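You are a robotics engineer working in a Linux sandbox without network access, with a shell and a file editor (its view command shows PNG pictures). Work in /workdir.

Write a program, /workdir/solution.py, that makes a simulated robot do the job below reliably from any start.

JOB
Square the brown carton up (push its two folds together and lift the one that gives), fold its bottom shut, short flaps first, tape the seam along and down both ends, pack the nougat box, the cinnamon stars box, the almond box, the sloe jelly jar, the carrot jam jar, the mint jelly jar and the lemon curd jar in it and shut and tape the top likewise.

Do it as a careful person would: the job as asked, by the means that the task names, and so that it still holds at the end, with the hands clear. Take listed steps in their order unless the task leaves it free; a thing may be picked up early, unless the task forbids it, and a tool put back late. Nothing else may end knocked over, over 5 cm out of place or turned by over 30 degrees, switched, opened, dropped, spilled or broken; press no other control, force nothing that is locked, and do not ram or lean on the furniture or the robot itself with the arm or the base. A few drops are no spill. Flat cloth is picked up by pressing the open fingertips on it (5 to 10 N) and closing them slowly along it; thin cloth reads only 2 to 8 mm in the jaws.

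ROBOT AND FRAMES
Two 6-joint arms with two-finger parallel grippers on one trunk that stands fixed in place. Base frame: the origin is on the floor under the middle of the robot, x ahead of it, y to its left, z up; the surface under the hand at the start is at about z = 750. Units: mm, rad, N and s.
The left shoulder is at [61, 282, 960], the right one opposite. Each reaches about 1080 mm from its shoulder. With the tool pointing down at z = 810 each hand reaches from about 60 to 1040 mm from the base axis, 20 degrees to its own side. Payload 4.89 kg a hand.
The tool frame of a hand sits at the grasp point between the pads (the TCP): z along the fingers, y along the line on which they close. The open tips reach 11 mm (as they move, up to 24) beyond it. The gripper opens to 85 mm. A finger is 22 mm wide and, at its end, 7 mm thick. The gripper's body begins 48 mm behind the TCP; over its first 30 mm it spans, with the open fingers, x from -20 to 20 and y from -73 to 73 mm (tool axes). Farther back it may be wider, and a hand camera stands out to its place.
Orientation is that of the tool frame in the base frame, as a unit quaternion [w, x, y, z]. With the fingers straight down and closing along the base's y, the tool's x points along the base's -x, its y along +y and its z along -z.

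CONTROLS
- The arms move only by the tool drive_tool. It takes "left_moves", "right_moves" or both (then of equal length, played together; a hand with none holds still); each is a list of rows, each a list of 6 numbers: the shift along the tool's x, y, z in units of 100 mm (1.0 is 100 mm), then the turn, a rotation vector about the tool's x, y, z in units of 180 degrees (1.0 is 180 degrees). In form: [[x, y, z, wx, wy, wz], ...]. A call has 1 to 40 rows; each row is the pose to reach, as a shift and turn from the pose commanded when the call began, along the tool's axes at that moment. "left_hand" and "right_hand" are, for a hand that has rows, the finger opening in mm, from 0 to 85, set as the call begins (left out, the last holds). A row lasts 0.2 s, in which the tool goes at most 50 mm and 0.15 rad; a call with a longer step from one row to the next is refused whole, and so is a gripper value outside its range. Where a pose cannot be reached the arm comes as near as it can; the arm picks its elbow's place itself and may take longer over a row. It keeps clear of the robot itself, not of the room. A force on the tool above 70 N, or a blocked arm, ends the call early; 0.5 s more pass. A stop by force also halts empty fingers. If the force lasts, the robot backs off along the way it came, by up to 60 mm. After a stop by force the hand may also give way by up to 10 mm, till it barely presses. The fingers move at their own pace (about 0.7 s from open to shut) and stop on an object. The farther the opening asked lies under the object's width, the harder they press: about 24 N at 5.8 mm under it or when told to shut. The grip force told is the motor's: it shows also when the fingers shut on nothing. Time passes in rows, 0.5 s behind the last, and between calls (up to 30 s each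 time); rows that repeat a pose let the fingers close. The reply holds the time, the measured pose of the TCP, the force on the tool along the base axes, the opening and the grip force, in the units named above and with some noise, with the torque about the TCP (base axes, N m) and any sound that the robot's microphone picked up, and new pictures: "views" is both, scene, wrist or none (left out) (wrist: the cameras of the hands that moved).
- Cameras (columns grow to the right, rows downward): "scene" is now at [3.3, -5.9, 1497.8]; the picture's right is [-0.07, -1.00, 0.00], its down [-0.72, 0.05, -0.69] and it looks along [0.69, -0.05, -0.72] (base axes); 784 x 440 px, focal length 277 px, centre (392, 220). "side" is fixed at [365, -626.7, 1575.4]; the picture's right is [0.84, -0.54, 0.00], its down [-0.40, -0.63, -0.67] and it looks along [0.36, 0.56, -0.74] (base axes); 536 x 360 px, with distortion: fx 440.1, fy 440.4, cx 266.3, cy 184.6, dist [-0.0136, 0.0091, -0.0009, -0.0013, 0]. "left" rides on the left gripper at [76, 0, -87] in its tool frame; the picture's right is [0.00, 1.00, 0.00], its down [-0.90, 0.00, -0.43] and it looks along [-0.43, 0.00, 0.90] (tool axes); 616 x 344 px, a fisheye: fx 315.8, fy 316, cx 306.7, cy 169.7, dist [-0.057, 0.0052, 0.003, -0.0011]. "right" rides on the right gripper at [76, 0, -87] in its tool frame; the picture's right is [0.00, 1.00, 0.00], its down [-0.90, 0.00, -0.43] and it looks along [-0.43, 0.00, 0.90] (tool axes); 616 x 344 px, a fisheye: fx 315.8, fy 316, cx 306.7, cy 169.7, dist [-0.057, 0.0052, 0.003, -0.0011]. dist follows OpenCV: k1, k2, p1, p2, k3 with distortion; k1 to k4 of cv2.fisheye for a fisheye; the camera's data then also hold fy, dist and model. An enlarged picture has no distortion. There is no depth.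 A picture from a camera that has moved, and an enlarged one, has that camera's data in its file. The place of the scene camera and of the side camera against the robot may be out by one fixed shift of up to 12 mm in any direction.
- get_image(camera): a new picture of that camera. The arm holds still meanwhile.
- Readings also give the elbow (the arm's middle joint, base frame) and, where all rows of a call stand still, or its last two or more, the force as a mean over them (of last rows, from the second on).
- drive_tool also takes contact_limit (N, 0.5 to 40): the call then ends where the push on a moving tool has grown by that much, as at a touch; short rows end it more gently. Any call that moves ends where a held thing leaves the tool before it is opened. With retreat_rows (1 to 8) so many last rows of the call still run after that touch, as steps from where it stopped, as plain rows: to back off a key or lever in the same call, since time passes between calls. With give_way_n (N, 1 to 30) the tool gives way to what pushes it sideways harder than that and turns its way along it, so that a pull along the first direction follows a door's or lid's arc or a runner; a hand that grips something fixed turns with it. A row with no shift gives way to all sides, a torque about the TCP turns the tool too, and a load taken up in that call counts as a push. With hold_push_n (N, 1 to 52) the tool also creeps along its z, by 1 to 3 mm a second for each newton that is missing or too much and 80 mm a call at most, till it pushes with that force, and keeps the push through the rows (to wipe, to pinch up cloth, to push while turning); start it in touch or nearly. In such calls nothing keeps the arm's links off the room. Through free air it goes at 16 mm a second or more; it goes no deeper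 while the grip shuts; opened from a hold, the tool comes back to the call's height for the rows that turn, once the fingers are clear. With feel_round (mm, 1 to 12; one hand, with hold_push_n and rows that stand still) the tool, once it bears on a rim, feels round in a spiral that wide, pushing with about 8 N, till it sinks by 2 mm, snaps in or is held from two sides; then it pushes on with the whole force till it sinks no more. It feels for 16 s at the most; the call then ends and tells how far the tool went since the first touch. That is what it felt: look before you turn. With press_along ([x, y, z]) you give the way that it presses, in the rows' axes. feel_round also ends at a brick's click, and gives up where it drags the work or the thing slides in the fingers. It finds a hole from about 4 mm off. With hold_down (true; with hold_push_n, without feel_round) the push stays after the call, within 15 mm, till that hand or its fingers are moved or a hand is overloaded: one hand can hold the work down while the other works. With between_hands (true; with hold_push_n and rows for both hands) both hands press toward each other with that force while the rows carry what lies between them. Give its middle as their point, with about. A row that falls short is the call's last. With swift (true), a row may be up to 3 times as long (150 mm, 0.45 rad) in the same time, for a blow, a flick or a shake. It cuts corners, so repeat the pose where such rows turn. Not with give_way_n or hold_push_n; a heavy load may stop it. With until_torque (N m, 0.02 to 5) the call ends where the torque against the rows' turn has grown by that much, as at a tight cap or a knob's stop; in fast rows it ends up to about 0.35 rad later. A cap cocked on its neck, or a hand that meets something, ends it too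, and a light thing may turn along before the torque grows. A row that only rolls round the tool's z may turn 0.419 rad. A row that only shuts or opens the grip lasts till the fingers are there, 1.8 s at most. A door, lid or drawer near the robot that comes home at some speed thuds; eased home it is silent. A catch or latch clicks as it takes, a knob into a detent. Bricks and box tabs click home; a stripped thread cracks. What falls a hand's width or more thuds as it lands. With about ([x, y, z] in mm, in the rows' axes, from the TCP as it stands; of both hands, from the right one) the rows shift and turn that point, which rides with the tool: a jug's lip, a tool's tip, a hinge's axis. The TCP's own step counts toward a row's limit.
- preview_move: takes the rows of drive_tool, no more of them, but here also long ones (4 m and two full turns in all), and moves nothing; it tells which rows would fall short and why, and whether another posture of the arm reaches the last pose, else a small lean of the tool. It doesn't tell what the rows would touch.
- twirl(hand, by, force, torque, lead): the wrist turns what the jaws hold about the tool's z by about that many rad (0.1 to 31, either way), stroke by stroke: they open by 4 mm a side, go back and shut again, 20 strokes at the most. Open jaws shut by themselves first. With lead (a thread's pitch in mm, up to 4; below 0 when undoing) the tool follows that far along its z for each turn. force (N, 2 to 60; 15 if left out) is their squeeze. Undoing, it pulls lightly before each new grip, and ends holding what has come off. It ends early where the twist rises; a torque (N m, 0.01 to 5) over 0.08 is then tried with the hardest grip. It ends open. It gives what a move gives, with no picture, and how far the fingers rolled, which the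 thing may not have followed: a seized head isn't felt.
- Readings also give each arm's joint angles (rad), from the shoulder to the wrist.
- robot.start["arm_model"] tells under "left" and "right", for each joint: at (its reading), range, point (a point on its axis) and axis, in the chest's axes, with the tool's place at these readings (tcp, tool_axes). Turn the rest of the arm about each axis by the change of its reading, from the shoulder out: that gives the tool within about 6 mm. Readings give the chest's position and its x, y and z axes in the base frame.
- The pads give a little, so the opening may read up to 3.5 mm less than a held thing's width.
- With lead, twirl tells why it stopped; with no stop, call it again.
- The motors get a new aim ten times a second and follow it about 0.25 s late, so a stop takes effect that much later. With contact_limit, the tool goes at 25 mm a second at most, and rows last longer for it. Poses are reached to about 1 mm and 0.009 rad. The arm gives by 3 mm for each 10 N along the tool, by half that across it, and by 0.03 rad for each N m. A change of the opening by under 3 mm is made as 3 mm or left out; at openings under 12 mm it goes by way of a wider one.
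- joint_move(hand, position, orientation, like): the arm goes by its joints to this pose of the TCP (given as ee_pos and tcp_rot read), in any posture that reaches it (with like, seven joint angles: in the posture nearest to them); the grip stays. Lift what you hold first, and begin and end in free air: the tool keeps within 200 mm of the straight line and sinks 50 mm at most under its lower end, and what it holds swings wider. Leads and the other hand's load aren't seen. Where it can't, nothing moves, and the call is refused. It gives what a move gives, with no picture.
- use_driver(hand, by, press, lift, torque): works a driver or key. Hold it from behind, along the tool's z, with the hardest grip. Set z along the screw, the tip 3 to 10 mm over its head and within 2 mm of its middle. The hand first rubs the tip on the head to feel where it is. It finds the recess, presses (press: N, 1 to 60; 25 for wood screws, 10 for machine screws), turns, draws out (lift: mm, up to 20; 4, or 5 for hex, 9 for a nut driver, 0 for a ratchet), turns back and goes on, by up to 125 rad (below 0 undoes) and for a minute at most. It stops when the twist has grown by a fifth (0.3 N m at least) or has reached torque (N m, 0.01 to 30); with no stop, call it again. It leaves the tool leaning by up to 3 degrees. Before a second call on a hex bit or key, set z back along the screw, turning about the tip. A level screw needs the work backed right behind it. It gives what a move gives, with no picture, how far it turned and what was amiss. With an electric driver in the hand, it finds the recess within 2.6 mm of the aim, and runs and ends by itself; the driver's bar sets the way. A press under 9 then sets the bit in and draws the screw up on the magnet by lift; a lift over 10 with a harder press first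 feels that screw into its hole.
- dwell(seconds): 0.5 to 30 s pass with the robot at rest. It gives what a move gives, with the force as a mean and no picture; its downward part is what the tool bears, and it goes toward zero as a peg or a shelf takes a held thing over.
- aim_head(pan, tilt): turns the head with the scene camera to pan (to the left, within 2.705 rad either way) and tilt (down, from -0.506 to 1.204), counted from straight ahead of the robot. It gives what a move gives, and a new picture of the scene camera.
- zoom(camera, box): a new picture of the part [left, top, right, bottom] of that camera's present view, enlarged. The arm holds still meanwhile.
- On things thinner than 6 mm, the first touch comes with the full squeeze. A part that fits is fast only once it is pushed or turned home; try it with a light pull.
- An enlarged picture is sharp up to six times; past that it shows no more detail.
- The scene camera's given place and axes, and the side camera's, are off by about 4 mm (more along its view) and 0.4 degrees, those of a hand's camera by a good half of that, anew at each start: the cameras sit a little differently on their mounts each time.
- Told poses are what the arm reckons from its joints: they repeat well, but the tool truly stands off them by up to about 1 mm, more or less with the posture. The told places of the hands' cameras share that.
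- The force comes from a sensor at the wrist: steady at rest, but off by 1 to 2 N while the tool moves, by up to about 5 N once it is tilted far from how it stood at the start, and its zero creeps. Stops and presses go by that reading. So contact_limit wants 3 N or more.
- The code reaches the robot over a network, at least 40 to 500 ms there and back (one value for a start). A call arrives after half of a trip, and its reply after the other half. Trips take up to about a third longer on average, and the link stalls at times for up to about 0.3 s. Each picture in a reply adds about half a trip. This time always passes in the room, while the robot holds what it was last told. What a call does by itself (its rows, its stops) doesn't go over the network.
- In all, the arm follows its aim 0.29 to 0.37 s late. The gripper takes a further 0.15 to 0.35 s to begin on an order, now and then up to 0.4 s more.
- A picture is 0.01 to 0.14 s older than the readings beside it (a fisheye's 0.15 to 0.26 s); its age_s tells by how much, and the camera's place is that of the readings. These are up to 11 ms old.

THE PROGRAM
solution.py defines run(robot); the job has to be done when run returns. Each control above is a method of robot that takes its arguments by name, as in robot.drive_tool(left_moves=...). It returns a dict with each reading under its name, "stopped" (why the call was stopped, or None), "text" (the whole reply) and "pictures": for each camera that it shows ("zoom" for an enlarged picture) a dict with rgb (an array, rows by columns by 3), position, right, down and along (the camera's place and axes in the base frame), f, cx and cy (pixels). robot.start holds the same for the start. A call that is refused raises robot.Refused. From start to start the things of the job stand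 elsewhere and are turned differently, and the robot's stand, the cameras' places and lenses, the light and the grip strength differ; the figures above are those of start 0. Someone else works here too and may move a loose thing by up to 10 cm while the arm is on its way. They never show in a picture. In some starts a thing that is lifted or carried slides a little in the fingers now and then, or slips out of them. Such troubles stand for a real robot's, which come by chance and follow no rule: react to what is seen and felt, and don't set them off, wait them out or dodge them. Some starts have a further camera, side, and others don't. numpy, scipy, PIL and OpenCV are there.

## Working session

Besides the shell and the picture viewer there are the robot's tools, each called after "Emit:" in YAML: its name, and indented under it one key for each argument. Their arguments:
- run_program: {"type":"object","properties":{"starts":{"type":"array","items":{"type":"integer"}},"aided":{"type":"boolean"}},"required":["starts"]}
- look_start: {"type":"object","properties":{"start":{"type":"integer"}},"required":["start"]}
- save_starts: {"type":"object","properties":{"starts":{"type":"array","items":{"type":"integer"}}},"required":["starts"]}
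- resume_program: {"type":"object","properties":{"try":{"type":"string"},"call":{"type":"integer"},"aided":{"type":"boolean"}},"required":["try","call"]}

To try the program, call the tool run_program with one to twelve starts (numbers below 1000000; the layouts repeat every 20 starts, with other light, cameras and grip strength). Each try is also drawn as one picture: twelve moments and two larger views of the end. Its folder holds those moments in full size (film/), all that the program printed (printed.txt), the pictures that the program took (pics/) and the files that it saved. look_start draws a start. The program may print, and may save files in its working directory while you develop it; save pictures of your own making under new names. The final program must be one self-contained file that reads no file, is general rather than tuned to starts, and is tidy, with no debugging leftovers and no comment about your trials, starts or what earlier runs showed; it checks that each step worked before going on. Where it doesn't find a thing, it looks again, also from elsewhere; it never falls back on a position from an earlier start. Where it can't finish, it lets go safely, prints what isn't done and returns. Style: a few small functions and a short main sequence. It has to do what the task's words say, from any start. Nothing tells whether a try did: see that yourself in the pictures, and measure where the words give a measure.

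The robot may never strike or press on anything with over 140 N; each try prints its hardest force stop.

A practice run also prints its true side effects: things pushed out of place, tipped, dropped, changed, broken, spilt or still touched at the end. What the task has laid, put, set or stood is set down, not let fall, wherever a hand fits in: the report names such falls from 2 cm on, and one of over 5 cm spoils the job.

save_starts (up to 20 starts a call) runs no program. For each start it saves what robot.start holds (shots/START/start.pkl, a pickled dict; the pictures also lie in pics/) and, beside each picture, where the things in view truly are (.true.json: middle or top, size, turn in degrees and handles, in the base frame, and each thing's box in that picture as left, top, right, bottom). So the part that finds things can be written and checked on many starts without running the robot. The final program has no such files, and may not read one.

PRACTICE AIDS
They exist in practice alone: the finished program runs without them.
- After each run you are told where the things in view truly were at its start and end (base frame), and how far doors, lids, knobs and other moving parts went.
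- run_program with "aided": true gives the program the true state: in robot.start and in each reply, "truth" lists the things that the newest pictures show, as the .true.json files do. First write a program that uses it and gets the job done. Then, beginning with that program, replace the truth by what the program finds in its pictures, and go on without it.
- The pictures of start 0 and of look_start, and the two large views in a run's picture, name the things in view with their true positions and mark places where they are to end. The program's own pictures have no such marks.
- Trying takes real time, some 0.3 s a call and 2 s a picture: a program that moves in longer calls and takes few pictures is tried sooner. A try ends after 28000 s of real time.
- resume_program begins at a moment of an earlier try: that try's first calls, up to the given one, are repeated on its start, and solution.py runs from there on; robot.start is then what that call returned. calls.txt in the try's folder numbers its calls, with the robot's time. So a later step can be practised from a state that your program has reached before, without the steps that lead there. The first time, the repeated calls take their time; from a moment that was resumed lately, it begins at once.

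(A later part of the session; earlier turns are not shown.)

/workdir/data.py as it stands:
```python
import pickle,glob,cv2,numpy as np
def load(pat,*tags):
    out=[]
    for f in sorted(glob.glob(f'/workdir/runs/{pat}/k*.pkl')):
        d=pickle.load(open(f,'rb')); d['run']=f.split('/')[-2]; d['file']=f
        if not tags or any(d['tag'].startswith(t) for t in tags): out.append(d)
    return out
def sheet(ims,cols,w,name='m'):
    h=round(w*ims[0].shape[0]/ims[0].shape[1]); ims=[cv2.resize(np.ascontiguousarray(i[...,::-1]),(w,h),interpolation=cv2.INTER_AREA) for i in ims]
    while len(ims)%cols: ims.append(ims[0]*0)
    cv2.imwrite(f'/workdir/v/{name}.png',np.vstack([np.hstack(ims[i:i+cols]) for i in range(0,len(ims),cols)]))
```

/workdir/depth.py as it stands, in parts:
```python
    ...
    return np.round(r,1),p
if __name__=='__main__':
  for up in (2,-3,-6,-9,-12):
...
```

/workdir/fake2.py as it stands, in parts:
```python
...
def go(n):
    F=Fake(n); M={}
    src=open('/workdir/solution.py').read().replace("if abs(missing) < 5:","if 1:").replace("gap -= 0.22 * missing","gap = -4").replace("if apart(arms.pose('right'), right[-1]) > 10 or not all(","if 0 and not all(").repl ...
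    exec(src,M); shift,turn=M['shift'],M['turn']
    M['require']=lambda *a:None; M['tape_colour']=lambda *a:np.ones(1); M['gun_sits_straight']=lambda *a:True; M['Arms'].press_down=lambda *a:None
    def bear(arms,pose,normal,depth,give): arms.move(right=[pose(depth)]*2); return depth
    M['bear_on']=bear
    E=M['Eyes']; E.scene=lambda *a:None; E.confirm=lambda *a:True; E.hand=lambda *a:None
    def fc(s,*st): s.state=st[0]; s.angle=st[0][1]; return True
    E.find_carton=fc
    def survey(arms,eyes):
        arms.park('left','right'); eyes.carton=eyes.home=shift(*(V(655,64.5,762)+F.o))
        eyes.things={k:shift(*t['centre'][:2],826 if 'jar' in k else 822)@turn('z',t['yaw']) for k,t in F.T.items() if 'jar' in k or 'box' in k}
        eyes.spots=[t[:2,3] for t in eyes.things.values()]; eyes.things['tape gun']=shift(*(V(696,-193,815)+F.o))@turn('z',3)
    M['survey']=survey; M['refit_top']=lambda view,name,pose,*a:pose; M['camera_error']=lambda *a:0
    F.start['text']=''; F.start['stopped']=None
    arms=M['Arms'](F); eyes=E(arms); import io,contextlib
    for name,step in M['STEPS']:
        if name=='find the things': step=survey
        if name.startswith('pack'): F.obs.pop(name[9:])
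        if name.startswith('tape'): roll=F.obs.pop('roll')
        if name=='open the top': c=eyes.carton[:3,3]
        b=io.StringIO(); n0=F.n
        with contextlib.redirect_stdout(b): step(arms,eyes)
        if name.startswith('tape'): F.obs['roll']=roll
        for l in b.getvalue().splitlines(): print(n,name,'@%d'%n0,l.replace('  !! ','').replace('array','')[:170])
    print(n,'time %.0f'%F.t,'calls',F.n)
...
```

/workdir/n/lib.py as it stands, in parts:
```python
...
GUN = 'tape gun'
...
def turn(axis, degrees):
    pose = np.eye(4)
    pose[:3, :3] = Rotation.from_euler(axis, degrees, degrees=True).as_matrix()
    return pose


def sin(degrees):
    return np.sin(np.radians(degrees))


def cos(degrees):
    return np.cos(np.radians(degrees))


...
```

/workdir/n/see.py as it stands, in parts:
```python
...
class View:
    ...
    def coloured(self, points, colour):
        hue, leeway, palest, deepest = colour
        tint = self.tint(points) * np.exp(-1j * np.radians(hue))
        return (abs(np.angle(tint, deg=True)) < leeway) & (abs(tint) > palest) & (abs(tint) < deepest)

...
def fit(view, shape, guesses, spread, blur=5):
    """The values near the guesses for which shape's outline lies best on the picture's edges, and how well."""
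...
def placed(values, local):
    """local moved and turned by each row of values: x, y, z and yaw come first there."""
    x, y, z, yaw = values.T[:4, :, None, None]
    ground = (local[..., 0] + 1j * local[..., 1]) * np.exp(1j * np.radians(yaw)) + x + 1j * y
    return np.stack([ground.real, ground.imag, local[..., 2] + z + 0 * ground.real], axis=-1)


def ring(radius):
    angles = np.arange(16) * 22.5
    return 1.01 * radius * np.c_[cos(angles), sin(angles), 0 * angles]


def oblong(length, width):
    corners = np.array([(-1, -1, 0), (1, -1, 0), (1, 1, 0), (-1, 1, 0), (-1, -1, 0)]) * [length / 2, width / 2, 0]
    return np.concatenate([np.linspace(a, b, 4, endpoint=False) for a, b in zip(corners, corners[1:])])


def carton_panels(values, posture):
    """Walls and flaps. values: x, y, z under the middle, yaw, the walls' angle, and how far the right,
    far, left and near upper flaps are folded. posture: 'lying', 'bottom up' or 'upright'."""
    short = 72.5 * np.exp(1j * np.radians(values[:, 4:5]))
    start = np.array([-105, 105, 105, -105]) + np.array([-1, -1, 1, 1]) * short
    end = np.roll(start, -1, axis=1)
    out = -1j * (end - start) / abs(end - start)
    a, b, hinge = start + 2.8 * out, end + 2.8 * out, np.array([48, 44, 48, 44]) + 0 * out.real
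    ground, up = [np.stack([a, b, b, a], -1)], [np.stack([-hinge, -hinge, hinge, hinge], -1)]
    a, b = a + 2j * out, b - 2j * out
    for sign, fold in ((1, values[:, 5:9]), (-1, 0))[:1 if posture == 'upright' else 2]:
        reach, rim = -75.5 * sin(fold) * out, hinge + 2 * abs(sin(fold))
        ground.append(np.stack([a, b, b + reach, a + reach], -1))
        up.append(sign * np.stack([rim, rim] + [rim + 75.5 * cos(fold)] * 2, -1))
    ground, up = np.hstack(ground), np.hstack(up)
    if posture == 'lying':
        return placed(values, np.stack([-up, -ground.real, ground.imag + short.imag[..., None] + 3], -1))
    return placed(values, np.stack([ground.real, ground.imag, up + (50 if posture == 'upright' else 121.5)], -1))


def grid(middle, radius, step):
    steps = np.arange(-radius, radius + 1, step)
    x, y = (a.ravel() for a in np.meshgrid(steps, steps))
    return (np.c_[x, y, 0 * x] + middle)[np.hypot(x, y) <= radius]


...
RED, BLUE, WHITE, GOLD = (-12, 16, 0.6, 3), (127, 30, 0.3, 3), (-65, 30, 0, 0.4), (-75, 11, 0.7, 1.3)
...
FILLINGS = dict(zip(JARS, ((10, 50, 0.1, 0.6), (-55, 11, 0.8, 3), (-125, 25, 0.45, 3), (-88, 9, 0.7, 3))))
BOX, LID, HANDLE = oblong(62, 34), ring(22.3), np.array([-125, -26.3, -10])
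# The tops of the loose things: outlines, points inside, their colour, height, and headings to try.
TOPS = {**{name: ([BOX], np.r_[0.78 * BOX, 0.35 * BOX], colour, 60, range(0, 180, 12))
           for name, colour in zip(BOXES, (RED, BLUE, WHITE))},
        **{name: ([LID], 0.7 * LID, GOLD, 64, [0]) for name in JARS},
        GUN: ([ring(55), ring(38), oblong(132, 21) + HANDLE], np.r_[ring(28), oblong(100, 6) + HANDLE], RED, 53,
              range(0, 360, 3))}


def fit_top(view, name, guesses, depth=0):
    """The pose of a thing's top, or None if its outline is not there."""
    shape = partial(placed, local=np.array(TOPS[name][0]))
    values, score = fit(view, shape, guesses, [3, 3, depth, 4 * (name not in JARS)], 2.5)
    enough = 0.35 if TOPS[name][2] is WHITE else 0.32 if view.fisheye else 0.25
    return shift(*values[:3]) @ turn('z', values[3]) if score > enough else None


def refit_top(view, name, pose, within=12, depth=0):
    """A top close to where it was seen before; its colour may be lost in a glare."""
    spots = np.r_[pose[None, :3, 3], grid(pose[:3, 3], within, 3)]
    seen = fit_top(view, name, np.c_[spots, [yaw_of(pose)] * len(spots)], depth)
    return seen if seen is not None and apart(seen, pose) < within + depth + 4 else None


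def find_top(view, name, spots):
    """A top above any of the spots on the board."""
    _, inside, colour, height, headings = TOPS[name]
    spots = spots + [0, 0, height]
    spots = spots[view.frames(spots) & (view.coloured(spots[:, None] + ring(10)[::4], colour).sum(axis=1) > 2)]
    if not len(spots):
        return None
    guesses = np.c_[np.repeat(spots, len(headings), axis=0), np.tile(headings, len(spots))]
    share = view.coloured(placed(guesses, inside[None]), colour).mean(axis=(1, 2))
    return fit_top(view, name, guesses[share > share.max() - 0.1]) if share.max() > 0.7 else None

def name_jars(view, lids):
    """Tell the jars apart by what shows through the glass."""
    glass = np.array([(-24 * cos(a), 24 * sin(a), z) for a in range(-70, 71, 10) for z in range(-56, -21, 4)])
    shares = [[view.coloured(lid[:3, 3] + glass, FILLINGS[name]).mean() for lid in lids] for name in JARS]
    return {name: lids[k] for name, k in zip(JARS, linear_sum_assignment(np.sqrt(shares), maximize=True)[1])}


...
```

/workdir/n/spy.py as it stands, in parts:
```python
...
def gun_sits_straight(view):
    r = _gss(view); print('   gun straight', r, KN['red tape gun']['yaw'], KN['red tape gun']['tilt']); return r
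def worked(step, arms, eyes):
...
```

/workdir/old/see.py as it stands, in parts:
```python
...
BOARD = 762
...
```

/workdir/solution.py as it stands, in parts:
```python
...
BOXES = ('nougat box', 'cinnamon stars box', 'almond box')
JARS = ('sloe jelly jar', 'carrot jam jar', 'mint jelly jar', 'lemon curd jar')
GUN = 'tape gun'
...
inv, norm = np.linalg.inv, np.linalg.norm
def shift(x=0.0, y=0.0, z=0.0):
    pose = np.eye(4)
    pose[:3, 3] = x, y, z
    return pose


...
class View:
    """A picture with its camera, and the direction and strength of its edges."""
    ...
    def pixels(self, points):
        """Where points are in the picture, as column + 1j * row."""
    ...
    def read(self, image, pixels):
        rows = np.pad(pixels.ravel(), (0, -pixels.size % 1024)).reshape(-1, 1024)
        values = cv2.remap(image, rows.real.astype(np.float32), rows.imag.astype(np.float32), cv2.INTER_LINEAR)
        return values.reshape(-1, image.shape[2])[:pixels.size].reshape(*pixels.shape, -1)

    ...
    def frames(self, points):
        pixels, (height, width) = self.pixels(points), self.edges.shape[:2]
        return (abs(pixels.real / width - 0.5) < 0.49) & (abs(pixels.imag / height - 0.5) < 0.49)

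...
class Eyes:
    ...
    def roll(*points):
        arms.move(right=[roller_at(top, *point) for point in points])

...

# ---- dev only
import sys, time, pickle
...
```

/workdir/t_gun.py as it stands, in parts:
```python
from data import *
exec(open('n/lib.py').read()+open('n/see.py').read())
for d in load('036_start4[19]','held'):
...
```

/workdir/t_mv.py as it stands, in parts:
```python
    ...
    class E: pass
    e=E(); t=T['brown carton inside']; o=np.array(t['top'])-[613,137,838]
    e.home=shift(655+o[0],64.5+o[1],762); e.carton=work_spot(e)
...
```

```bash
cd /workdir; sed -n '/== lie cinn/,/== lie sloe/p' runs/044_start29/log.txt | grep -v "^  #.* L[0-9]* \[540\|top " | cut -c1-150 | head -48; echo; sed -n '/== lie cinn/,$p' runs/044_start36/log.txt | cut -c1-150 | sed -n 18,30p;  echo; sed -n '/== lie cinn/,$p' runs/044_start44/log.txt | cut -c1-150 | sed -n 2,12p
```

```text
== lie cinnamon stars box #47 t95 w533
   hold ease 20
  #48 t100 R18 [576.2 -449.9 848.5] F[-1.6 -1.0 -1.7] w76.7 g0.0 
  #51 t104 R2 [551.3 -424.2 808.6] F[-2.0 -1.4 -1.1] w76.7 g0.2 
  #52 t106 R3 [551.4 -424.4 809.0] F[-1.7 -1.9 0.4] w59.9 g6.7 
  #53 t111 R25 [536.0 -408.8 980.6] F[0.0 -1.9 -0.7] w56.8 g0.0 ['heard: thud', 'stopped in row 21 (right hand): the held thing left the tool; the com
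   #53 ~ cinnamon stars box [545.0, -420.0, 792.0] -> [507.0, -363.0, 779.0] yaw -43.0 tilt 90
Trouble: stopped in row 21 (right hand): the held thing left the tool; the commanded pose is now the measured one
  #56 t114 R2 [520.5 -435.8 1020.8] F[-0.1 -2.4 -0.2] w66.9 g0.0 
  #57 t116 L6 [539.5 359.6 1130.3] F[0.3 0.3 1.1] w75.3 g0.0 R6 [539.7 -320.2 1130.1] F[-0.7 -0.8 -0.5] w66.9 g0.0 
   hold ease 17.00576201601666
  #58 t121 R20 [575.7 -454.5 847.6] F[-1.5 -1.1 -1.6] w76.7 g0.1 
  #61 t127 R19 [540.1 -320.4 1130.0] F[-0.5 -0.3 -0.8] w76.7 g0.0 
  #63 t128 R1 [540.1 -320.4 1130.2] F[-0.5 -0.5 -0.8] w76.7 g0.0 
== lie almond box #63 t128 w696
   hold ease 18.43425085153649
  #64 t132 R16 [702.5 -369.9 847.3] F[0.3 -1.1 -0.1] w76.7 g0.1 
  #67 t136 R2 [742.8 -385.0 808.4] F[0.2 -1.6 0.7] w76.7 g0.1 
  #68 t138 R3 [742.8 -384.9 808.8] F[0.6 -1.4 2.2] w59.6 g6.2 
  #69 t144 R27 [733.2 -372.1 877.2] F[0.1 -3.1 -0.1] w59.6 g6.4 
   #69 ~ almond box [749.0, -389.0, 792.0] -> [748.0, -363.0, 869.0] yaw -58.0 tilt 90
  #70 t145 R2 [733.2 -372.3 863.5] F[0.1 -2.9 0.2] w59.6 g5.9 
   #70 ~ almond box [748.0, -363.0, 869.0] -> [748.0, -364.0, 856.0] yaw -58.0 tilt 90
  #71 t148 R2 [733.4 -372.1 810.3] F[0.5 -2.8 -1.0] w59.6 g6.4 ['stopped in row 2 (right hand): TOUCH']
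   #71 ~ almond box [748.0, -364.0, 856.0] -> [748.0, -363.0, 802.0] yaw -58.0 tilt 90
  #72 t149 R1 [733.3 -371.8 824.5] F[-0.7 -2.9 -1.3] w59.6 g6.4 
   #72 ~ almond box [748.0, -363.0, 802.0] -> [748.0, -363.0, 817.0] yaw -58.0 tilt 90
  #73 t150 R2 [732.4 -372.5 863.3] F[-0.5 -2.9 -1.0] w59.6 g6.5 
   #73 ~ almond box [748.0, -363.0, 817.0] -> [747.0, -364.0, 855.0] yaw -58.0 tilt 90
  #74 t154 R2 [733.0 -372.5 810.2] F[-0.3 -2.7 -0.9] w59.6 g6.5 ['stopped in row 2 (right hand): TOUCH']
   #74 ~ almond box [747.0, -364.0, 855.0] -> [747.0, -364.0, 802.0] yaw -58.0 tilt 90
  #75 t154 R1 [732.9 -372.6 826.1] F[0.2 -2.6 -1.3] w59.6 g6.3 
   #75 ~ almond box [747.0, -364.0, 802.0] -> [747.0, -364.0, 818.0] yaw -58.0 tilt 90
  #76 t156 R2 [736.7 -372.1 864.2] F[0.3 -2.7 -1.6] w59.6 g6.7 
   #76 ~ almond box [747.0, -364.0, 818.0] -> [751.0, -364.0, 856.0] yaw -58.0 tilt 90
  #77 t159 R2 [736.5 -372.1 808.9] F[0.8 -2.4 -0.5] w59.6 g6.3 ['stopped in row 2 (right hand): TOUCH']
   #77 ~ almond box [751.0, -364.0, 856.0] -> [751.0, -363.0, 801.0] yaw -58.0 tilt 90
  #78 t160 R1 [736.6 -372.1 824.2] F[0.5 -2.5 -0.9] w59.6 g7.0 
   #78 ~ almond box [751.0, -363.0, 801.0] -> [751.0, -363.0, 816.0] yaw -58.0 tilt 90
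  #79 t161 R2 [728.8 -372.4 864.5] F[0.7 -3.2 -1.0] w59.6 g6.2 
   #79 ~ almond box [751.0, -363.0, 816.0] -> [743.0, -364.0, 856.0] yaw -58.0 tilt 90
  #80 t164 R2 [729.8 -372.4 811.8] F[-0.2 -2.9 -1.0] w59.6 g6.2 ['stopped in row 2 (right hand): TOUCH']
   #80 ~ almond box [743.0, -364.0, 856.0] -> [744.0, -364.0, 804.0] yaw -58.0 tilt 89
  #81 t165 R1 [729.3 -372.2 826.8] F[-0.4 -3.3 -1.5] w59.6 g6.8 
   #81 ~ almond box [744.0, -364.0, 804.0] -> [743.0, -364.0, 819.0] yaw -58.0 tilt 89
  #82 t166 R2 [731.9 -367.9 863.0] F[-0.3 -2.9 -1.3] w59.6 g6.6 
   #82 ~ almond box [743.0, -364.0, 819.0] -> [746.0, -359.0, 855.0] yaw -58.0 tilt 89
  #83 t169 R2 [732.1 -368.0 808.8] F[0.0 -3.5 -1.0] w59.6 g6.2 ['stopped in row 2 (right hand): TOUCH']

  #60 t129 R14 [597.3 -231.5 924.9] F[1.7 -0.1 -0.8] w69.7 g0.1 
  #63 t133 R11 [659.6 -279.7 1059.2] F[0.2 -0.1 -0.5] w69.7 g0.1 
  #66 t137 R9 [539.3 -319.9 1129.9] F[0.6 0.0 -0.3] w69.7 g0.0 
   LYING cinnamon stars box -0.8 -0.5 0.0 624.9 -250.9 779.0 [624.0, -251.0, 779.0] -57.0 90
  #68 t144 R31 [588.7 -273.1 837.2] F[1.3 -0.3 0.8] w77.6 g0.0 
  #71 t148 R2 [612.1 -258.7 789.5] F[1.2 -0.4 0.8] w77.6 g0.0 
  #72 t150 R3 [612.0 -258.7 789.8] F[1.4 -0.5 1.5] w58.0 g2.5 
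  #73 t159 R40 [606.2 -263.7 896.2] F[-2.0 -1.1 0.1] w58.0 g2.0 
   #73 ~ cinnamon stars box [624.0, -251.0, 779.0] -> [606.0, -253.0, 882.0] yaw -180.0 tilt 0
  #74 t160 R2 [605.5 -263.9 882.1] F[-2.4 -0.5 0.0] w58.0 g1.9 
   #74 ~ cinnamon stars box [606.0, -253.0, 882.0] -> [605.0, -253.0, 868.0] yaw -180.0 tilt 0
  #75 t164 R2 [606.2 -263.2 802.7] F[-2.2 -0.8 0.4] w58.0 g2.5 ['stopped in row 2 (right hand): the held thing left the tool; the commanded pose is no
   #75 ~ cinnamon stars box [605.0, -253.0, 868.0] -> [606.0, -252.0, 792.0] yaw 180.0 tilt 0

   hold ease 9.033031258273695
  #49 t105 R9 [658.3 -374.5 847.3] F[-1.5 1.7 0.6] w77.2 g0.0 
   top cinnam wrist q58 [701.9 -400.0 822.0] err [-1.1 1.0 y-1.9]
  #52 t110 R2 [695.6 -395.6 808.4] F[-1.3 1.5 0.6] w77.2 g0.0 
  #53 t112 R3 [695.5 -395.7 808.7] F[-1.1 1.7 0.7] w59.5 g7.4 
  #54 t114 R22 [692.0 -395.8 1001.4] F[-0.5 1.0 0.3] w57.2 g0.1 ['heard: thud', 'stopped in row 8 (right hand): the held thing left the tool; the comm
Trouble: stopped in row 8 (right hand): the held thing left the tool; the commanded pose is now the measured one
  #55 t116 L3 [539.7 360.2 1129.9] F[0.1 0.3 -0.3] w75.1 g0.0 R3 [692.0 -395.8 1001.5] F[-0.8 0.9 0.4] w67.1 g0.0 
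  #56 t117 L2 [539.8 359.8 1180.0] F[-0.1 0.1 -0.8] w75.1 g0.0 
  #57 t118 R2 [667.6 -382.1 1042.3] F[-0.5 0.7 -0.2] w67.1 g0.1 
  #58 t122 L14 [540.0 359.9 1129.6] F[0.2 -0.2 0.6] w75.1 g0.1 R14 [540.0 -319.6 1130.4] F[0.4 -0.3 0.1] w67.1 g0.1 
```

```bash
cd /workdir; cat > t_lie.py <<'E'
from data import *
import re
src=open('solution.py').read(); exec(src[:src.index('# ---- dev only')] if '# ---- dev only' in src else src)
def cases():
    out=[]
    for s in (23,44,29,50,73,36):
        D=load(f'044_start{s}'); log=open(f'runs/044_start{s}/log.txt').read()
        ax={m[1]:np.array([float(m[2]),float(m[3])]) for m in re.finditer(r'LYING (.*?) (-?\d\.\d) (-?\d\.\d) ',log)}
        for d in D:
            name=d['tag'][4:]
            if name not in BOXES+JARS: continue
            t=[v for n,v in d['known'].items() if n.endswith(name)][0]
            if t['tilt']>80 and t['centre'][2]<790:
                yaw=t['yaw']
                if name in JARS:
                    a=np.degrees(np.arctan2(ax[name][1],ax[name][0]))+90; yaw=yaw if abs((yaw-a+180)%360-180)<90 else yaw+180
                out.append((d,name,t,yaw))
    for d in load('035_start49'):
        if d['n']>=164: out.append((d,'lemon curd jar',d['known']['lemon curd jar'],90))
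    return out
def view_of(d):
    if d['cam']=='zoom': return View(d['pic'],d['offset']['scene'])
    p,q,w=d['hand'][d['cam']]; R=Rotation.from_quat(np.roll(q,-1)).as_matrix()
    return View(d['pic'],shift(*R@d['offset'][d['cam']]))
if __name__=='__main__':
    C=cases(); print(len(C)); ims=[]
    for d,name,t,yaw in C[:96:2]:
        v=view_of(d); c=v.pixels(np.array(t['centre'])); r=int(55*v.camera['f']/norm(v.eye-t['centre']))
        im=np.pad(d['pic']['rgb'],((300,300),(300,300),(0,0)))
        if v.frames(np.array(t['centre'])): ims.append(im[int(c.imag)+300-r:int(c.imag)+300+r,int(c.real)+300-r:int(c.real)+300+r])
    sheet(ims[:40],10,140)
E
python3 t_lie.py
```

```text
105
```

View /workdir/v/m.png

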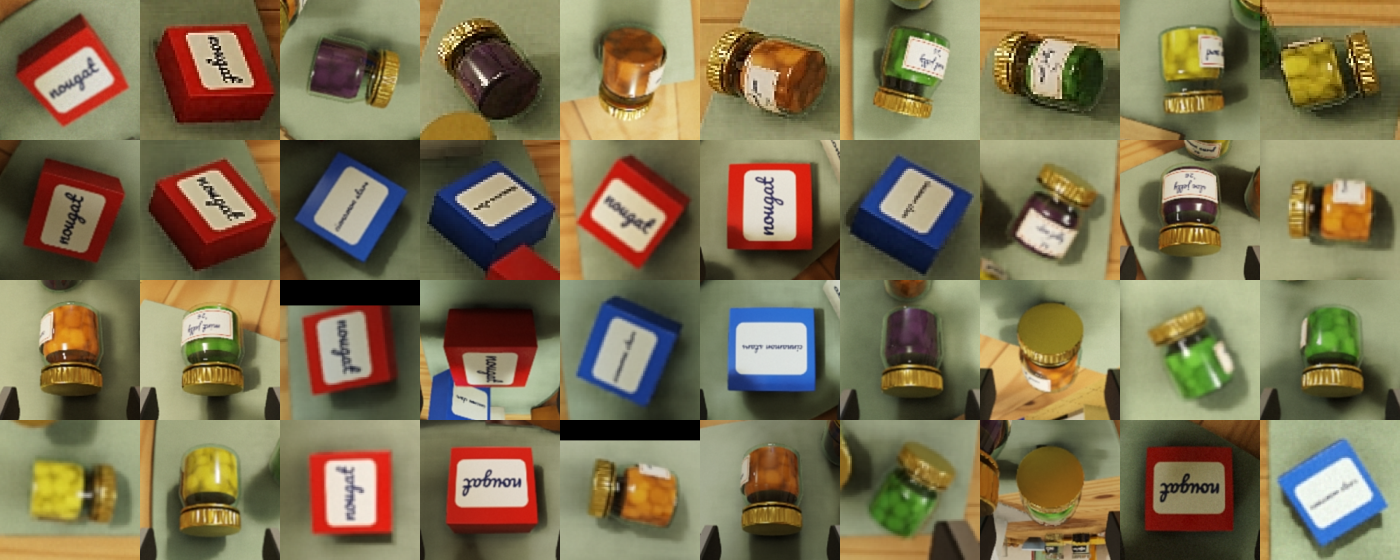

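```bash
cd /workdir; python3 - <<'E'
p='n/see.py'; s=open(p).read()
old=s[s.index("BOX, LID, HANDLE = oblong"):s.index("def name_jars")]
new='''BOX, LID, HANDLE = oblong(62, 34), ring(22.3), np.array([-125, -26.3, -10])
PAPERS = dict(zip(BOXES, (RED, BLUE, WHITE)))
# How the loose things look from above, standing and lying: outlines, coloured patches, the height of the middle of
# their top, and the headings to try. A lying thing has its top at the origin and its foot toward y.
LOOKS = {(GUN, False): ([ring(55), ring(38), oblong(132, 21) + HANDLE], [(np.r_[ring(28), oblong(100, 6) + HANDLE], RED)],
                        53, range(0, 360, 3))}
for thing, paper in PAPERS.items():
    LOOKS[thing, False] = [BOX], [(np.r_[0.78 * BOX, 0.35 * BOX], paper)], 60, range(0, 180, 12)
    LOOKS[thing, True] = ([oblong(62, 60) + [0, 30, 17], oblong(50, 33) + [0, 30, 17]],
                          [(np.r_[oblong(48, 5) + [0, 7, 17], oblong(48, 5) + [0, 53, 17]], paper), (oblong(42, 26) + [0, 30, 17], WHITE)],
                          17, range(0, 180, 12))
for thing, filling in FILLINGS.items():
    LOOKS[thing, False] = [LID], [(0.7 * LID, GOLD)], 64, [0]
    LOOKS[thing, True] = ([saddle(22.5, 0, 11), saddle(21.5, 24, 61)],
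                          [(oblong(26, 4) + [0, 6, 19], GOLD), (np.r_[oblong(26, 22), oblong(10, 22)] + [0, 43, 17], filling)],
                          25, range(0, 360, 12))


def fit_top(view, name, lying, guesses):
    """The pose of a thing's top near the guesses, and by how much its outline is plainer than need be."""
    shape = partial(placed, local=np.array(LOOKS[name, lying][0]))
    values, score = fit(view, shape, guesses, [3, 3, DEPTH[0], 4 * (lying or name not in JARS)], 2.5)
    enough = 0.35 if PAPERS.get(name) is WHITE else 0.32 if view.fisheye else 0.25
    return shift(*values[:3]) @ turn('z', values[3]) @ turn('x', 90 * lying), score - enough


def find_top(view, name, spots, lying=False):
    """A top over any of the spots, and its plainness as in fit_top."""
    _, patches, height, headings = LOOKS[name, lying]
    points, colour = patches[-lying * (name in JARS)]
    spots = spots + [0, 0, height + points[0, 2]]
    spots = spots[view.frames(spots) & (view.coloured(spots[:, None] + ring(10)[::4], colour).sum(axis=1) > 2)]
'''
E
cat > t_lie2.py <<'E'
from t_lie import *
import time
def saddle(radius,start,end):
    a=np.linspace(-90,90,8); arc=np.c_[radius*sin(a),0*a,radius*cos(a)]
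    return np.r_[arc+[0,start,0],arc[::-1]+[0,end,0]]
LAB=(-65,180,0,0.45)
def model(name):
    if name in BOXES:
        return ([oblong(62,60)+[0,0,17],oblong(50,33)+[0,0,17]],17)
    return ([saddle(22.5,-32,-21),saddle(21.5,-8,29)],25)
if __name__=='__main__':
    C=cases(); ims=[]
    for d,name,t,yaw in C:
        v=view_of(d); c=np.array(t['centre'],float)
        if not v.frames(c): continue
        local=np.array(model(name)[0]); shape=partial(placed,local=local)
        g=np.c_[grid(c,9,3),[yaw]*len(grid(c,9,3))]
        val,sc=fit(v,shape,g,[3,3,0,4],2.5)
        up=find_top(v,name,grid(np.r_[c[:2],BOARD],90,4)); 
        el=np.degrees(np.arcsin((v.eye-c)[2]/norm(v.eye-c)))
        r=int(55*v.camera['f']/norm(v.eye-c)); pc=v.pixels(c)
        im=np.pad(d['pic']['rgb'],((300,300),(300,300),(0,0)))[int(pc.imag)+300-r:int(pc.imag)+300+r,int(pc.real)+300-r:int(pc.real)+300+r]
        im=cv2.resize(im,(200,200),interpolation=cv2.INTER_CUBIC)
        for poly in shape(val[None])[0]:
            px=(v.pixels(poly)-(int(pc.real)+1j*int(pc.imag))+(r+.5)*(1+1j))*100/r-.5-.5j
            cv2.polylines(im,[np.c_[px.real,px.imag].round().astype(np.int32)],True,(0,255,255),1)
        cv2.putText(im,'%.0f %s'%(100*sc,'UP' if up is not None else ''),(2,18),0,.6,(255,0,255),2)
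        ims.append((name,im)); 
        print(name[:4],d['cam'][:1],'d%.0f el%.0f q%.0f'%(norm(v.eye-c),el,100*sc),np.round(val[:2]-c[:2]),'%.0f'%(val[3]-yaw),'UP' if up is not None else '',end=' | ')
    sheet([i for n,i in ims if n in JARS][:32],8,175)
E
python3 t_lie2.py | fold -w 200
```

```text
noug r d254 el61 q45 [-2. -2.] -0  | noug z d955 el49 q44 [-2.  2.] -0 UP | noug r d182 el69 q40 [1. 0.] -0 UP | sloe l d237 el50 q28 [-2.  2.] 2 UP | sloe l d368 el75 q29 [ 1. -0.] -2  | sloe z d978 
el46 q32 [1. 2.] -1 UP | sloe l d168 el83 q32 [-1.  1.] -2  | carr l d253 el46 q28 [1. 1.] 0  | carr z d926 el50 q26 [2. 1.] -0  | carr l d170 el68 q32 [0. 2.] -1  | mint l d247 el86 q35 [-1.  0.] 0 U
P | mint l d383 el68 q31 [-1. -3.] -1 UP | mint z d1064 el42 q22 [0. 1.] 4 UP | mint l d168 el83 q36 [-1.  1.] 0  | lemo l d249 el83 q41 [0. 0.] 0 UP | lemo l d366 el77 q33 [2. 1.] 3 UP | lemo z d1021
 el44 q42 [-5. -1.] 2 UP | lemo l d167 el83 q38 [2. 1.] -0  | noug r d245 el64 q44 [-1. -0.] 0  | noug r d390 el73 q48 [-2.  2.] -1  | noug z d991 el48 q44 [-2.  3.] 1 UP | noug r d179 el68 q42 [0. 0.
] -0 UP | cinn r d259 el80 q40 [-2.  0.] -1  | cinn r d400 el69 q49 [-1.  1.] -1  | cinn z d1055 el44 q43 [-3.  1.] -1 UP | noug r d237 el64 q45 [0. 2.] -0  | noug r d390 el69 q49 [-1.  3.] -1  | noug
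 z d1044 el43 q43 [-3.  3.] 1 UP | noug r d170 el84 q44 [1. 1.] -0  | cinn r d218 el56 q48 [0. 2.] 0  | cinn z d943 el49 q45 [-2.  2.] 0 UP | sloe l d265 el45 q31 [-1.  0.] -4  | sloe l d386 el69 q19 
[-2.  5.] 4 UP | sloe z d1061 el42 q17 [4. 8.] 17 UP | sloe l d173 el67 q29 [0. 1.] 1 UP | carr l d239 el51 q31 [-0.  1.] 0 UP | carr l d376 el73 q30 [-1.  2.] 2 UP | carr z d1025 el43 q13 [-3.  1.] 3
 UP | carr l d174 el67 q33 [ 0. -0.] 1 UP | mint l d252 el82 q35 [1. 1.] 1  | mint z d951 el48 q21 [-1.  0.] 2  | mint l d173 el67 q29 [1. 0.] 1  | noug r d252 el85 q47 [-1. -1.] -0  | noug r d387 el7
3 q48 [-2.  1.] -1  | noug z d1004 el45 q44 [-3.  3.] -1 UP | noug r d180 el33 q48 [ 0. -1.] -1  | cinn r d246 el62 q47 [-0.  1.] -1  | cinn r d397 el69 q50 [-1.  0.] -1  | cinn z d1069 el42 q44 [-1. 
 1.] -0 UP | cinn r d175 el83 q44 [ 1. -1.] -1  | sloe l d230 el53 q24 [ 1. -2.] 1 UP | sloe z d915 el51 q31 [ 2. -1.] -1 UP | sloe l d172 el67 q34 [ 1. -2.] 0  | carr l d236 el51 q32 [-3. -2.] 1  | c
arr z d957 el47 q29 [-4. -6.] -2 UP | carr l d177 el32 q35 [-9. 15.] -0  | mint l d252 el81 q36 [2. 1.] -1  | mint l d365 el78 q25 [1. 1.] 2  | mint z d1000 el45 q37 [ 1. -2.] -1 UP | mint l d171 el67
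 q30 [-1. -1.] 1  | lemo l d248 el86 q43 [ 1. -1.] -0  | lemo l d390 el66 q30 [-0. -1.] -2 UP | lemo z d1072 el41 q18 [ 1. -4.] -3 UP | lemo l d171 el68 q34 [1. 2.] -1  | noug r d254 el85 q47 [2. 1.] 
0  | noug r d377 el82 q52 [-0.  0.] -1  | noug z d1017 el46 q40 [-3.  3.] -0 UP | noug r d178 el68 q42 [ 1. -1.] 0 UP | carr l d230 el53 q27 [1. 1.] -1 UP | carr l d359 el81 q34 [ 1. -0.] 1 UP | carr 
z d988 el47 q21 [0. 1.] -2 UP | carr l d169 el67 q33 [ 1. -0.] 0 UP | mint l d248 el80 q38 [ 0. -0.] -1  | mint l d418 el58 q26 [-2. -2.] -1 UP | mint z d1128 el40 q21 [-4. -4.] -1 UP | mint l d173 el
19 q27 [12. -6.] -2  | noug r d238 el64 q46 [ 0. -0.] 0  | noug z d908 el52 q41 [-2.  2.] -0 UP | noug r d172 el83 q41 [1. 1.] -0  | cinn r d246 el61 q45 [1. 0.] -0  | cinn r d370 el82 q49 [-0.  0.] 0
  | cinn z d993 el46 q43 [-2. -1.] 1 UP | cinn r d172 el84 q40 [ 1. -0.] 0  | lemo l d284 el43 q31 [0. 1.] -1  | lemo z d1145 el39 q28 [ 0. -0.] -1  | lemo l d449 el55 q35 [-0.  2.] -1  | lemo r d721 
el31 q18 [-1.  2.] 2  | lemo l d558 el41 q34 [0. 2.] -1  | lemo r d794 el28 q25 [-2. -1.] 2  | lemo l d428 el47 q35 [1. 2.] -1  | lemo r d707 el27 q22 [-2.  0.] 0  | lemo l d282 el44 q33 [1. 1.] -1  |
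 lemo z d1145 el39 q28 [ 0. -0.] -1  | lemo l d450 el55 q33 [0. 2.] -0  | lemo r d722 el31 q18 [-3. -4.] 2  | lemo l d557 el41 q35 [1. 2.] -0  | lemo r d792 el28 q24 [-3. -1.] 2  | lemo l d427 el47 q3
5 [1. 2.] -1  | lemo r d708 el26 q20 [-3. -2.] -2  | 
```

View /workdir/v/m.png

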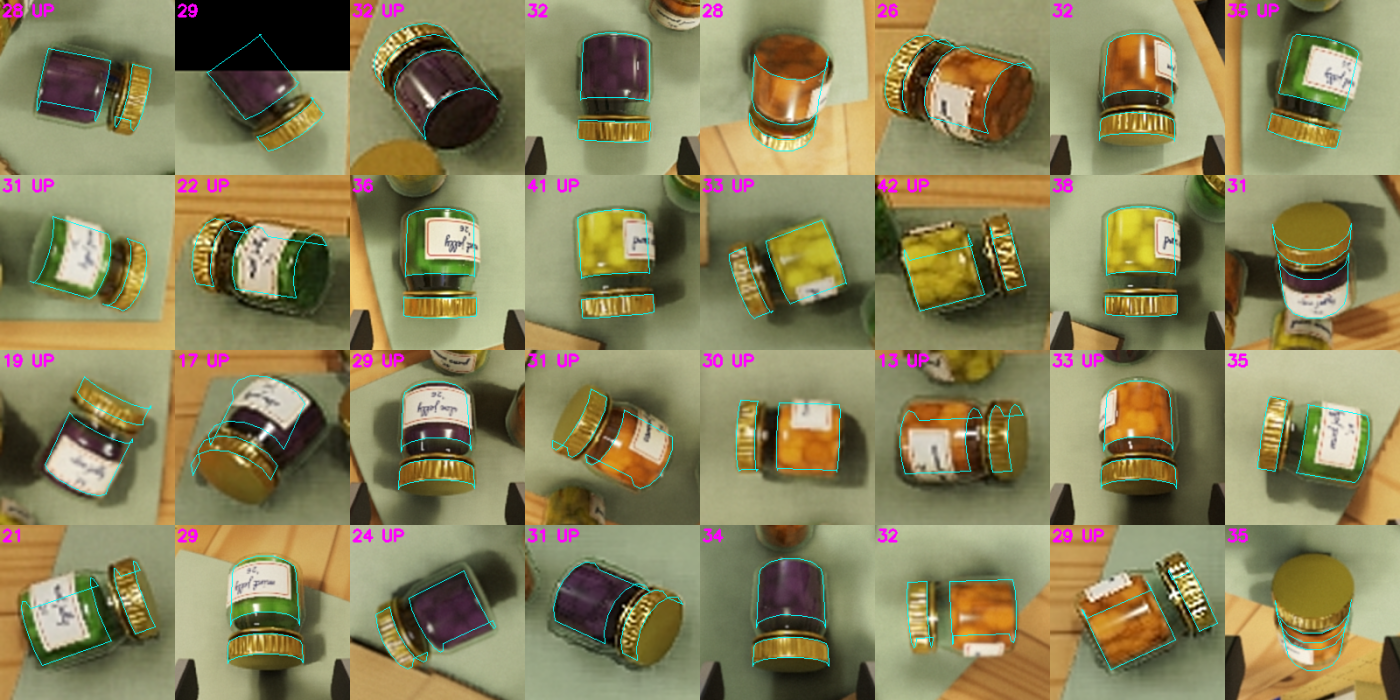

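```bash
cd /workdir; python3 - <<'E'
p='n/see.py'; s=open(p).read()
s=s.replace('''def carton_panels(values, posture):''','''def saddle(radius, start, end):
    """The upper half of a cylinder that lies along y."""
    angles = np.linspace(-90, 90, 8)
    arc = radius * np.c_[sin(angles), 0 * angles, cos(angles)]
    return np.r_[arc + [0, start, 0], arc[::-1] + [0, end, 0]]


def carton_panels(values, posture):''')
old=s[s.index("BOX, LID, HANDLE = oblong"):s.index("def name_jars")]
new='''PAPERS = dict(zip(BOXES, (RED, BLUE, WHITE)))


def look_of(name, lying):
    """A thing from above: outlines, coloured patches, the height of their origin, headings to try, least scores."""
    if name == GUN:
        handle = np.array([-125, -26.3, -10])
        return ([ring(55), ring(38), oblong(132, 21) + handle], [(np.r_[ring(28), oblong(100, 6) + handle], RED)],
                53, range(0, 360, 3), 0.7, 0.32)
    if name in BOXES and lying:
        border = np.r_[oblong(48, 5) + [0, 23, 17], oblong(48, 5) + [0, -23, 17]]
        return ([oblong(62, 60) + [0, 0, 17], oblong(50, 33) + [0, 0, 17]], [(border, PAPERS[name])], 17, range(0, 180, 12), 0.7, 0.3)
    if name in BOXES:
        return [oblong(62, 34)], [(np.r_[oblong(48, 26), oblong(22, 12)], PAPERS[name])], 60, range(0, 180, 12), 0.7, 0.32
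    if lying:
        patches = [(oblong(26, 22) + [0, 11, 17], FILLINGS[name]), (oblong(26, 4) + [0, -26, 19], GOLD)]
        return [saddle(22.5, -32, -21), saddle(21.5, -8, 29)], patches, 25, range(0, 360, 12), 0.3, 0.22
    return [ring(22.3)], [(ring(15.6), GOLD)], 64, [0], 0.7, 0.32
'''
open('/tmp/new_see.txt','w').write(new)
E
cat > t_lie3.py <<'E'
from t_lie2 import *
import sys
PAPERS = dict(zip(BOXES, (RED, BLUE, WHITE)))
def lying_find(view,name,spots):
    outl,h=model(name)
    if name in BOXES: patches=[(np.r_[oblong(48, 5) + [0, 23, 17], oblong(48, 5) + [0, -23, 17]], PAPERS[name])]; H=range(0,180,12)
    else: patches=[(oblong(26, 22) + [0, 11, 17], FILLINGS[name]), (oblong(26, 4) + [0, -26, 19], GOLD)]; H=range(0,360,12)
    spots=spots+[0,0,h]
    spots=spots[view.frames(spots)&(view.coloured(spots[:,None]+ring(23)+[0,0,15],patches[0][1]).sum(axis=1)>1)]
    if not len(spots): return None,0,0
    g=np.c_[np.repeat(spots,len(H),axis=0),np.tile(H,len(spots))]
    share=np.mean([view.coloured(placed(g,p[None]),c).mean(axis=(1,2)) for p,c in patches],axis=0)
    val,sc=fit(view,partial(placed,local=np.array(outl)),g[np.argsort(-share)[:3000]],[3,3,0,4],2.5)
    return val,sc,np.mean([view.coloured(placed(val[None],p[None]),c).mean() for p,c in patches])
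def upright(view,name,spots):
    _, inside, colour, height, headings = TOPS[name]
    spots = spots + [0, 0, height]
    spots = spots[view.frames(spots) & (view.coloured(spots[:, None] + ring(10)[::4], colour).sum(axis=1) > 2)]
    if not len(spots): return None,0,0
    guesses = np.c_[np.repeat(spots, len(headings), axis=0), np.tile(headings, len(spots))]
    share = view.coloured(placed(guesses, inside[None]), colour).mean(axis=(1, 2))
    if share.max()<=.7: return None,0,share.max()
    val,sc=fit(view,partial(placed,local=np.array(TOPS[name][0])),guesses[share > share.max() - 0.1],[3, 3, 0, 4 * (name not in JARS)], 2.5)
    return val,sc,share.max()
def spots_for(d,name,view):
    K=d['known']; home=np.array(K['brown carton inside']['top'],float)+[42,-72.5,0]; home[2]=BOARD
    if 'home' in d: home=d['home']
    s=grid(home,540,4); s=s[abs(s[:,0]-home[0]-25)<240]
    s[:,2]-=12*(abs(s[:,:2]-home[:2]-[10,-44.5])>[180,420]).any(axis=1)
    for n,t in K.items():
        if n.endswith(('jar','box')) and not n.endswith(name): s=s[norm(s[:,:2]-t['centre'][:2],axis=1)>45]
    s=s[norm(s[:,:2]-K['red tape gun']['centre'][:2]-[38,9],axis=1)>60]
    return s[norm(s-view.eye,axis=1)<400] if view.fisheye else s
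if __name__=='__main__':
  for d,name,t,yaw in cases()[int(sys.argv[1])::2]:
    v=view_of(d); c=np.array(t['centre'],float); S=spots_for(d,name,v); t0=time.time()
    a=lying_find(v,name,S); t1=time.time()-t0; b=upright(v,name,S)
    vis=v.frames(c) and (not v.fisheye or norm(c-v.eye)<390)
    e=lambda r:'--' if r[0] is None else '%.0f'%norm(r[0][:2]-c[:2])
    print(f"{name[:4]} {d['cam'][0]}{norm(v.eye-c):.0f}{'' if vis else 'X'} L e{e(a)} y{(a[0][3]-yaw+90*(2-(name in BOXES)))%(360-180*(name in BOXES))-90*(2-(name in BOXES)) if a[0] is not None else 0:.0f} q{100*a[1]:.0f} s{100*a[2]:.0f} U e{e(b)} q{100*b[1]:.0f}",end=' | ')
E
(python3 t_lie3.py 0 > /tmp/a & python3 t_lie3.py 1 > /tmp/b; wait); cat /tmp/a /tmp/b | tr '|' '\n' | sed 's/^ //' | sort | paste - - - | column -t -s$'\t'
```

```text
bash: column: command not found
```

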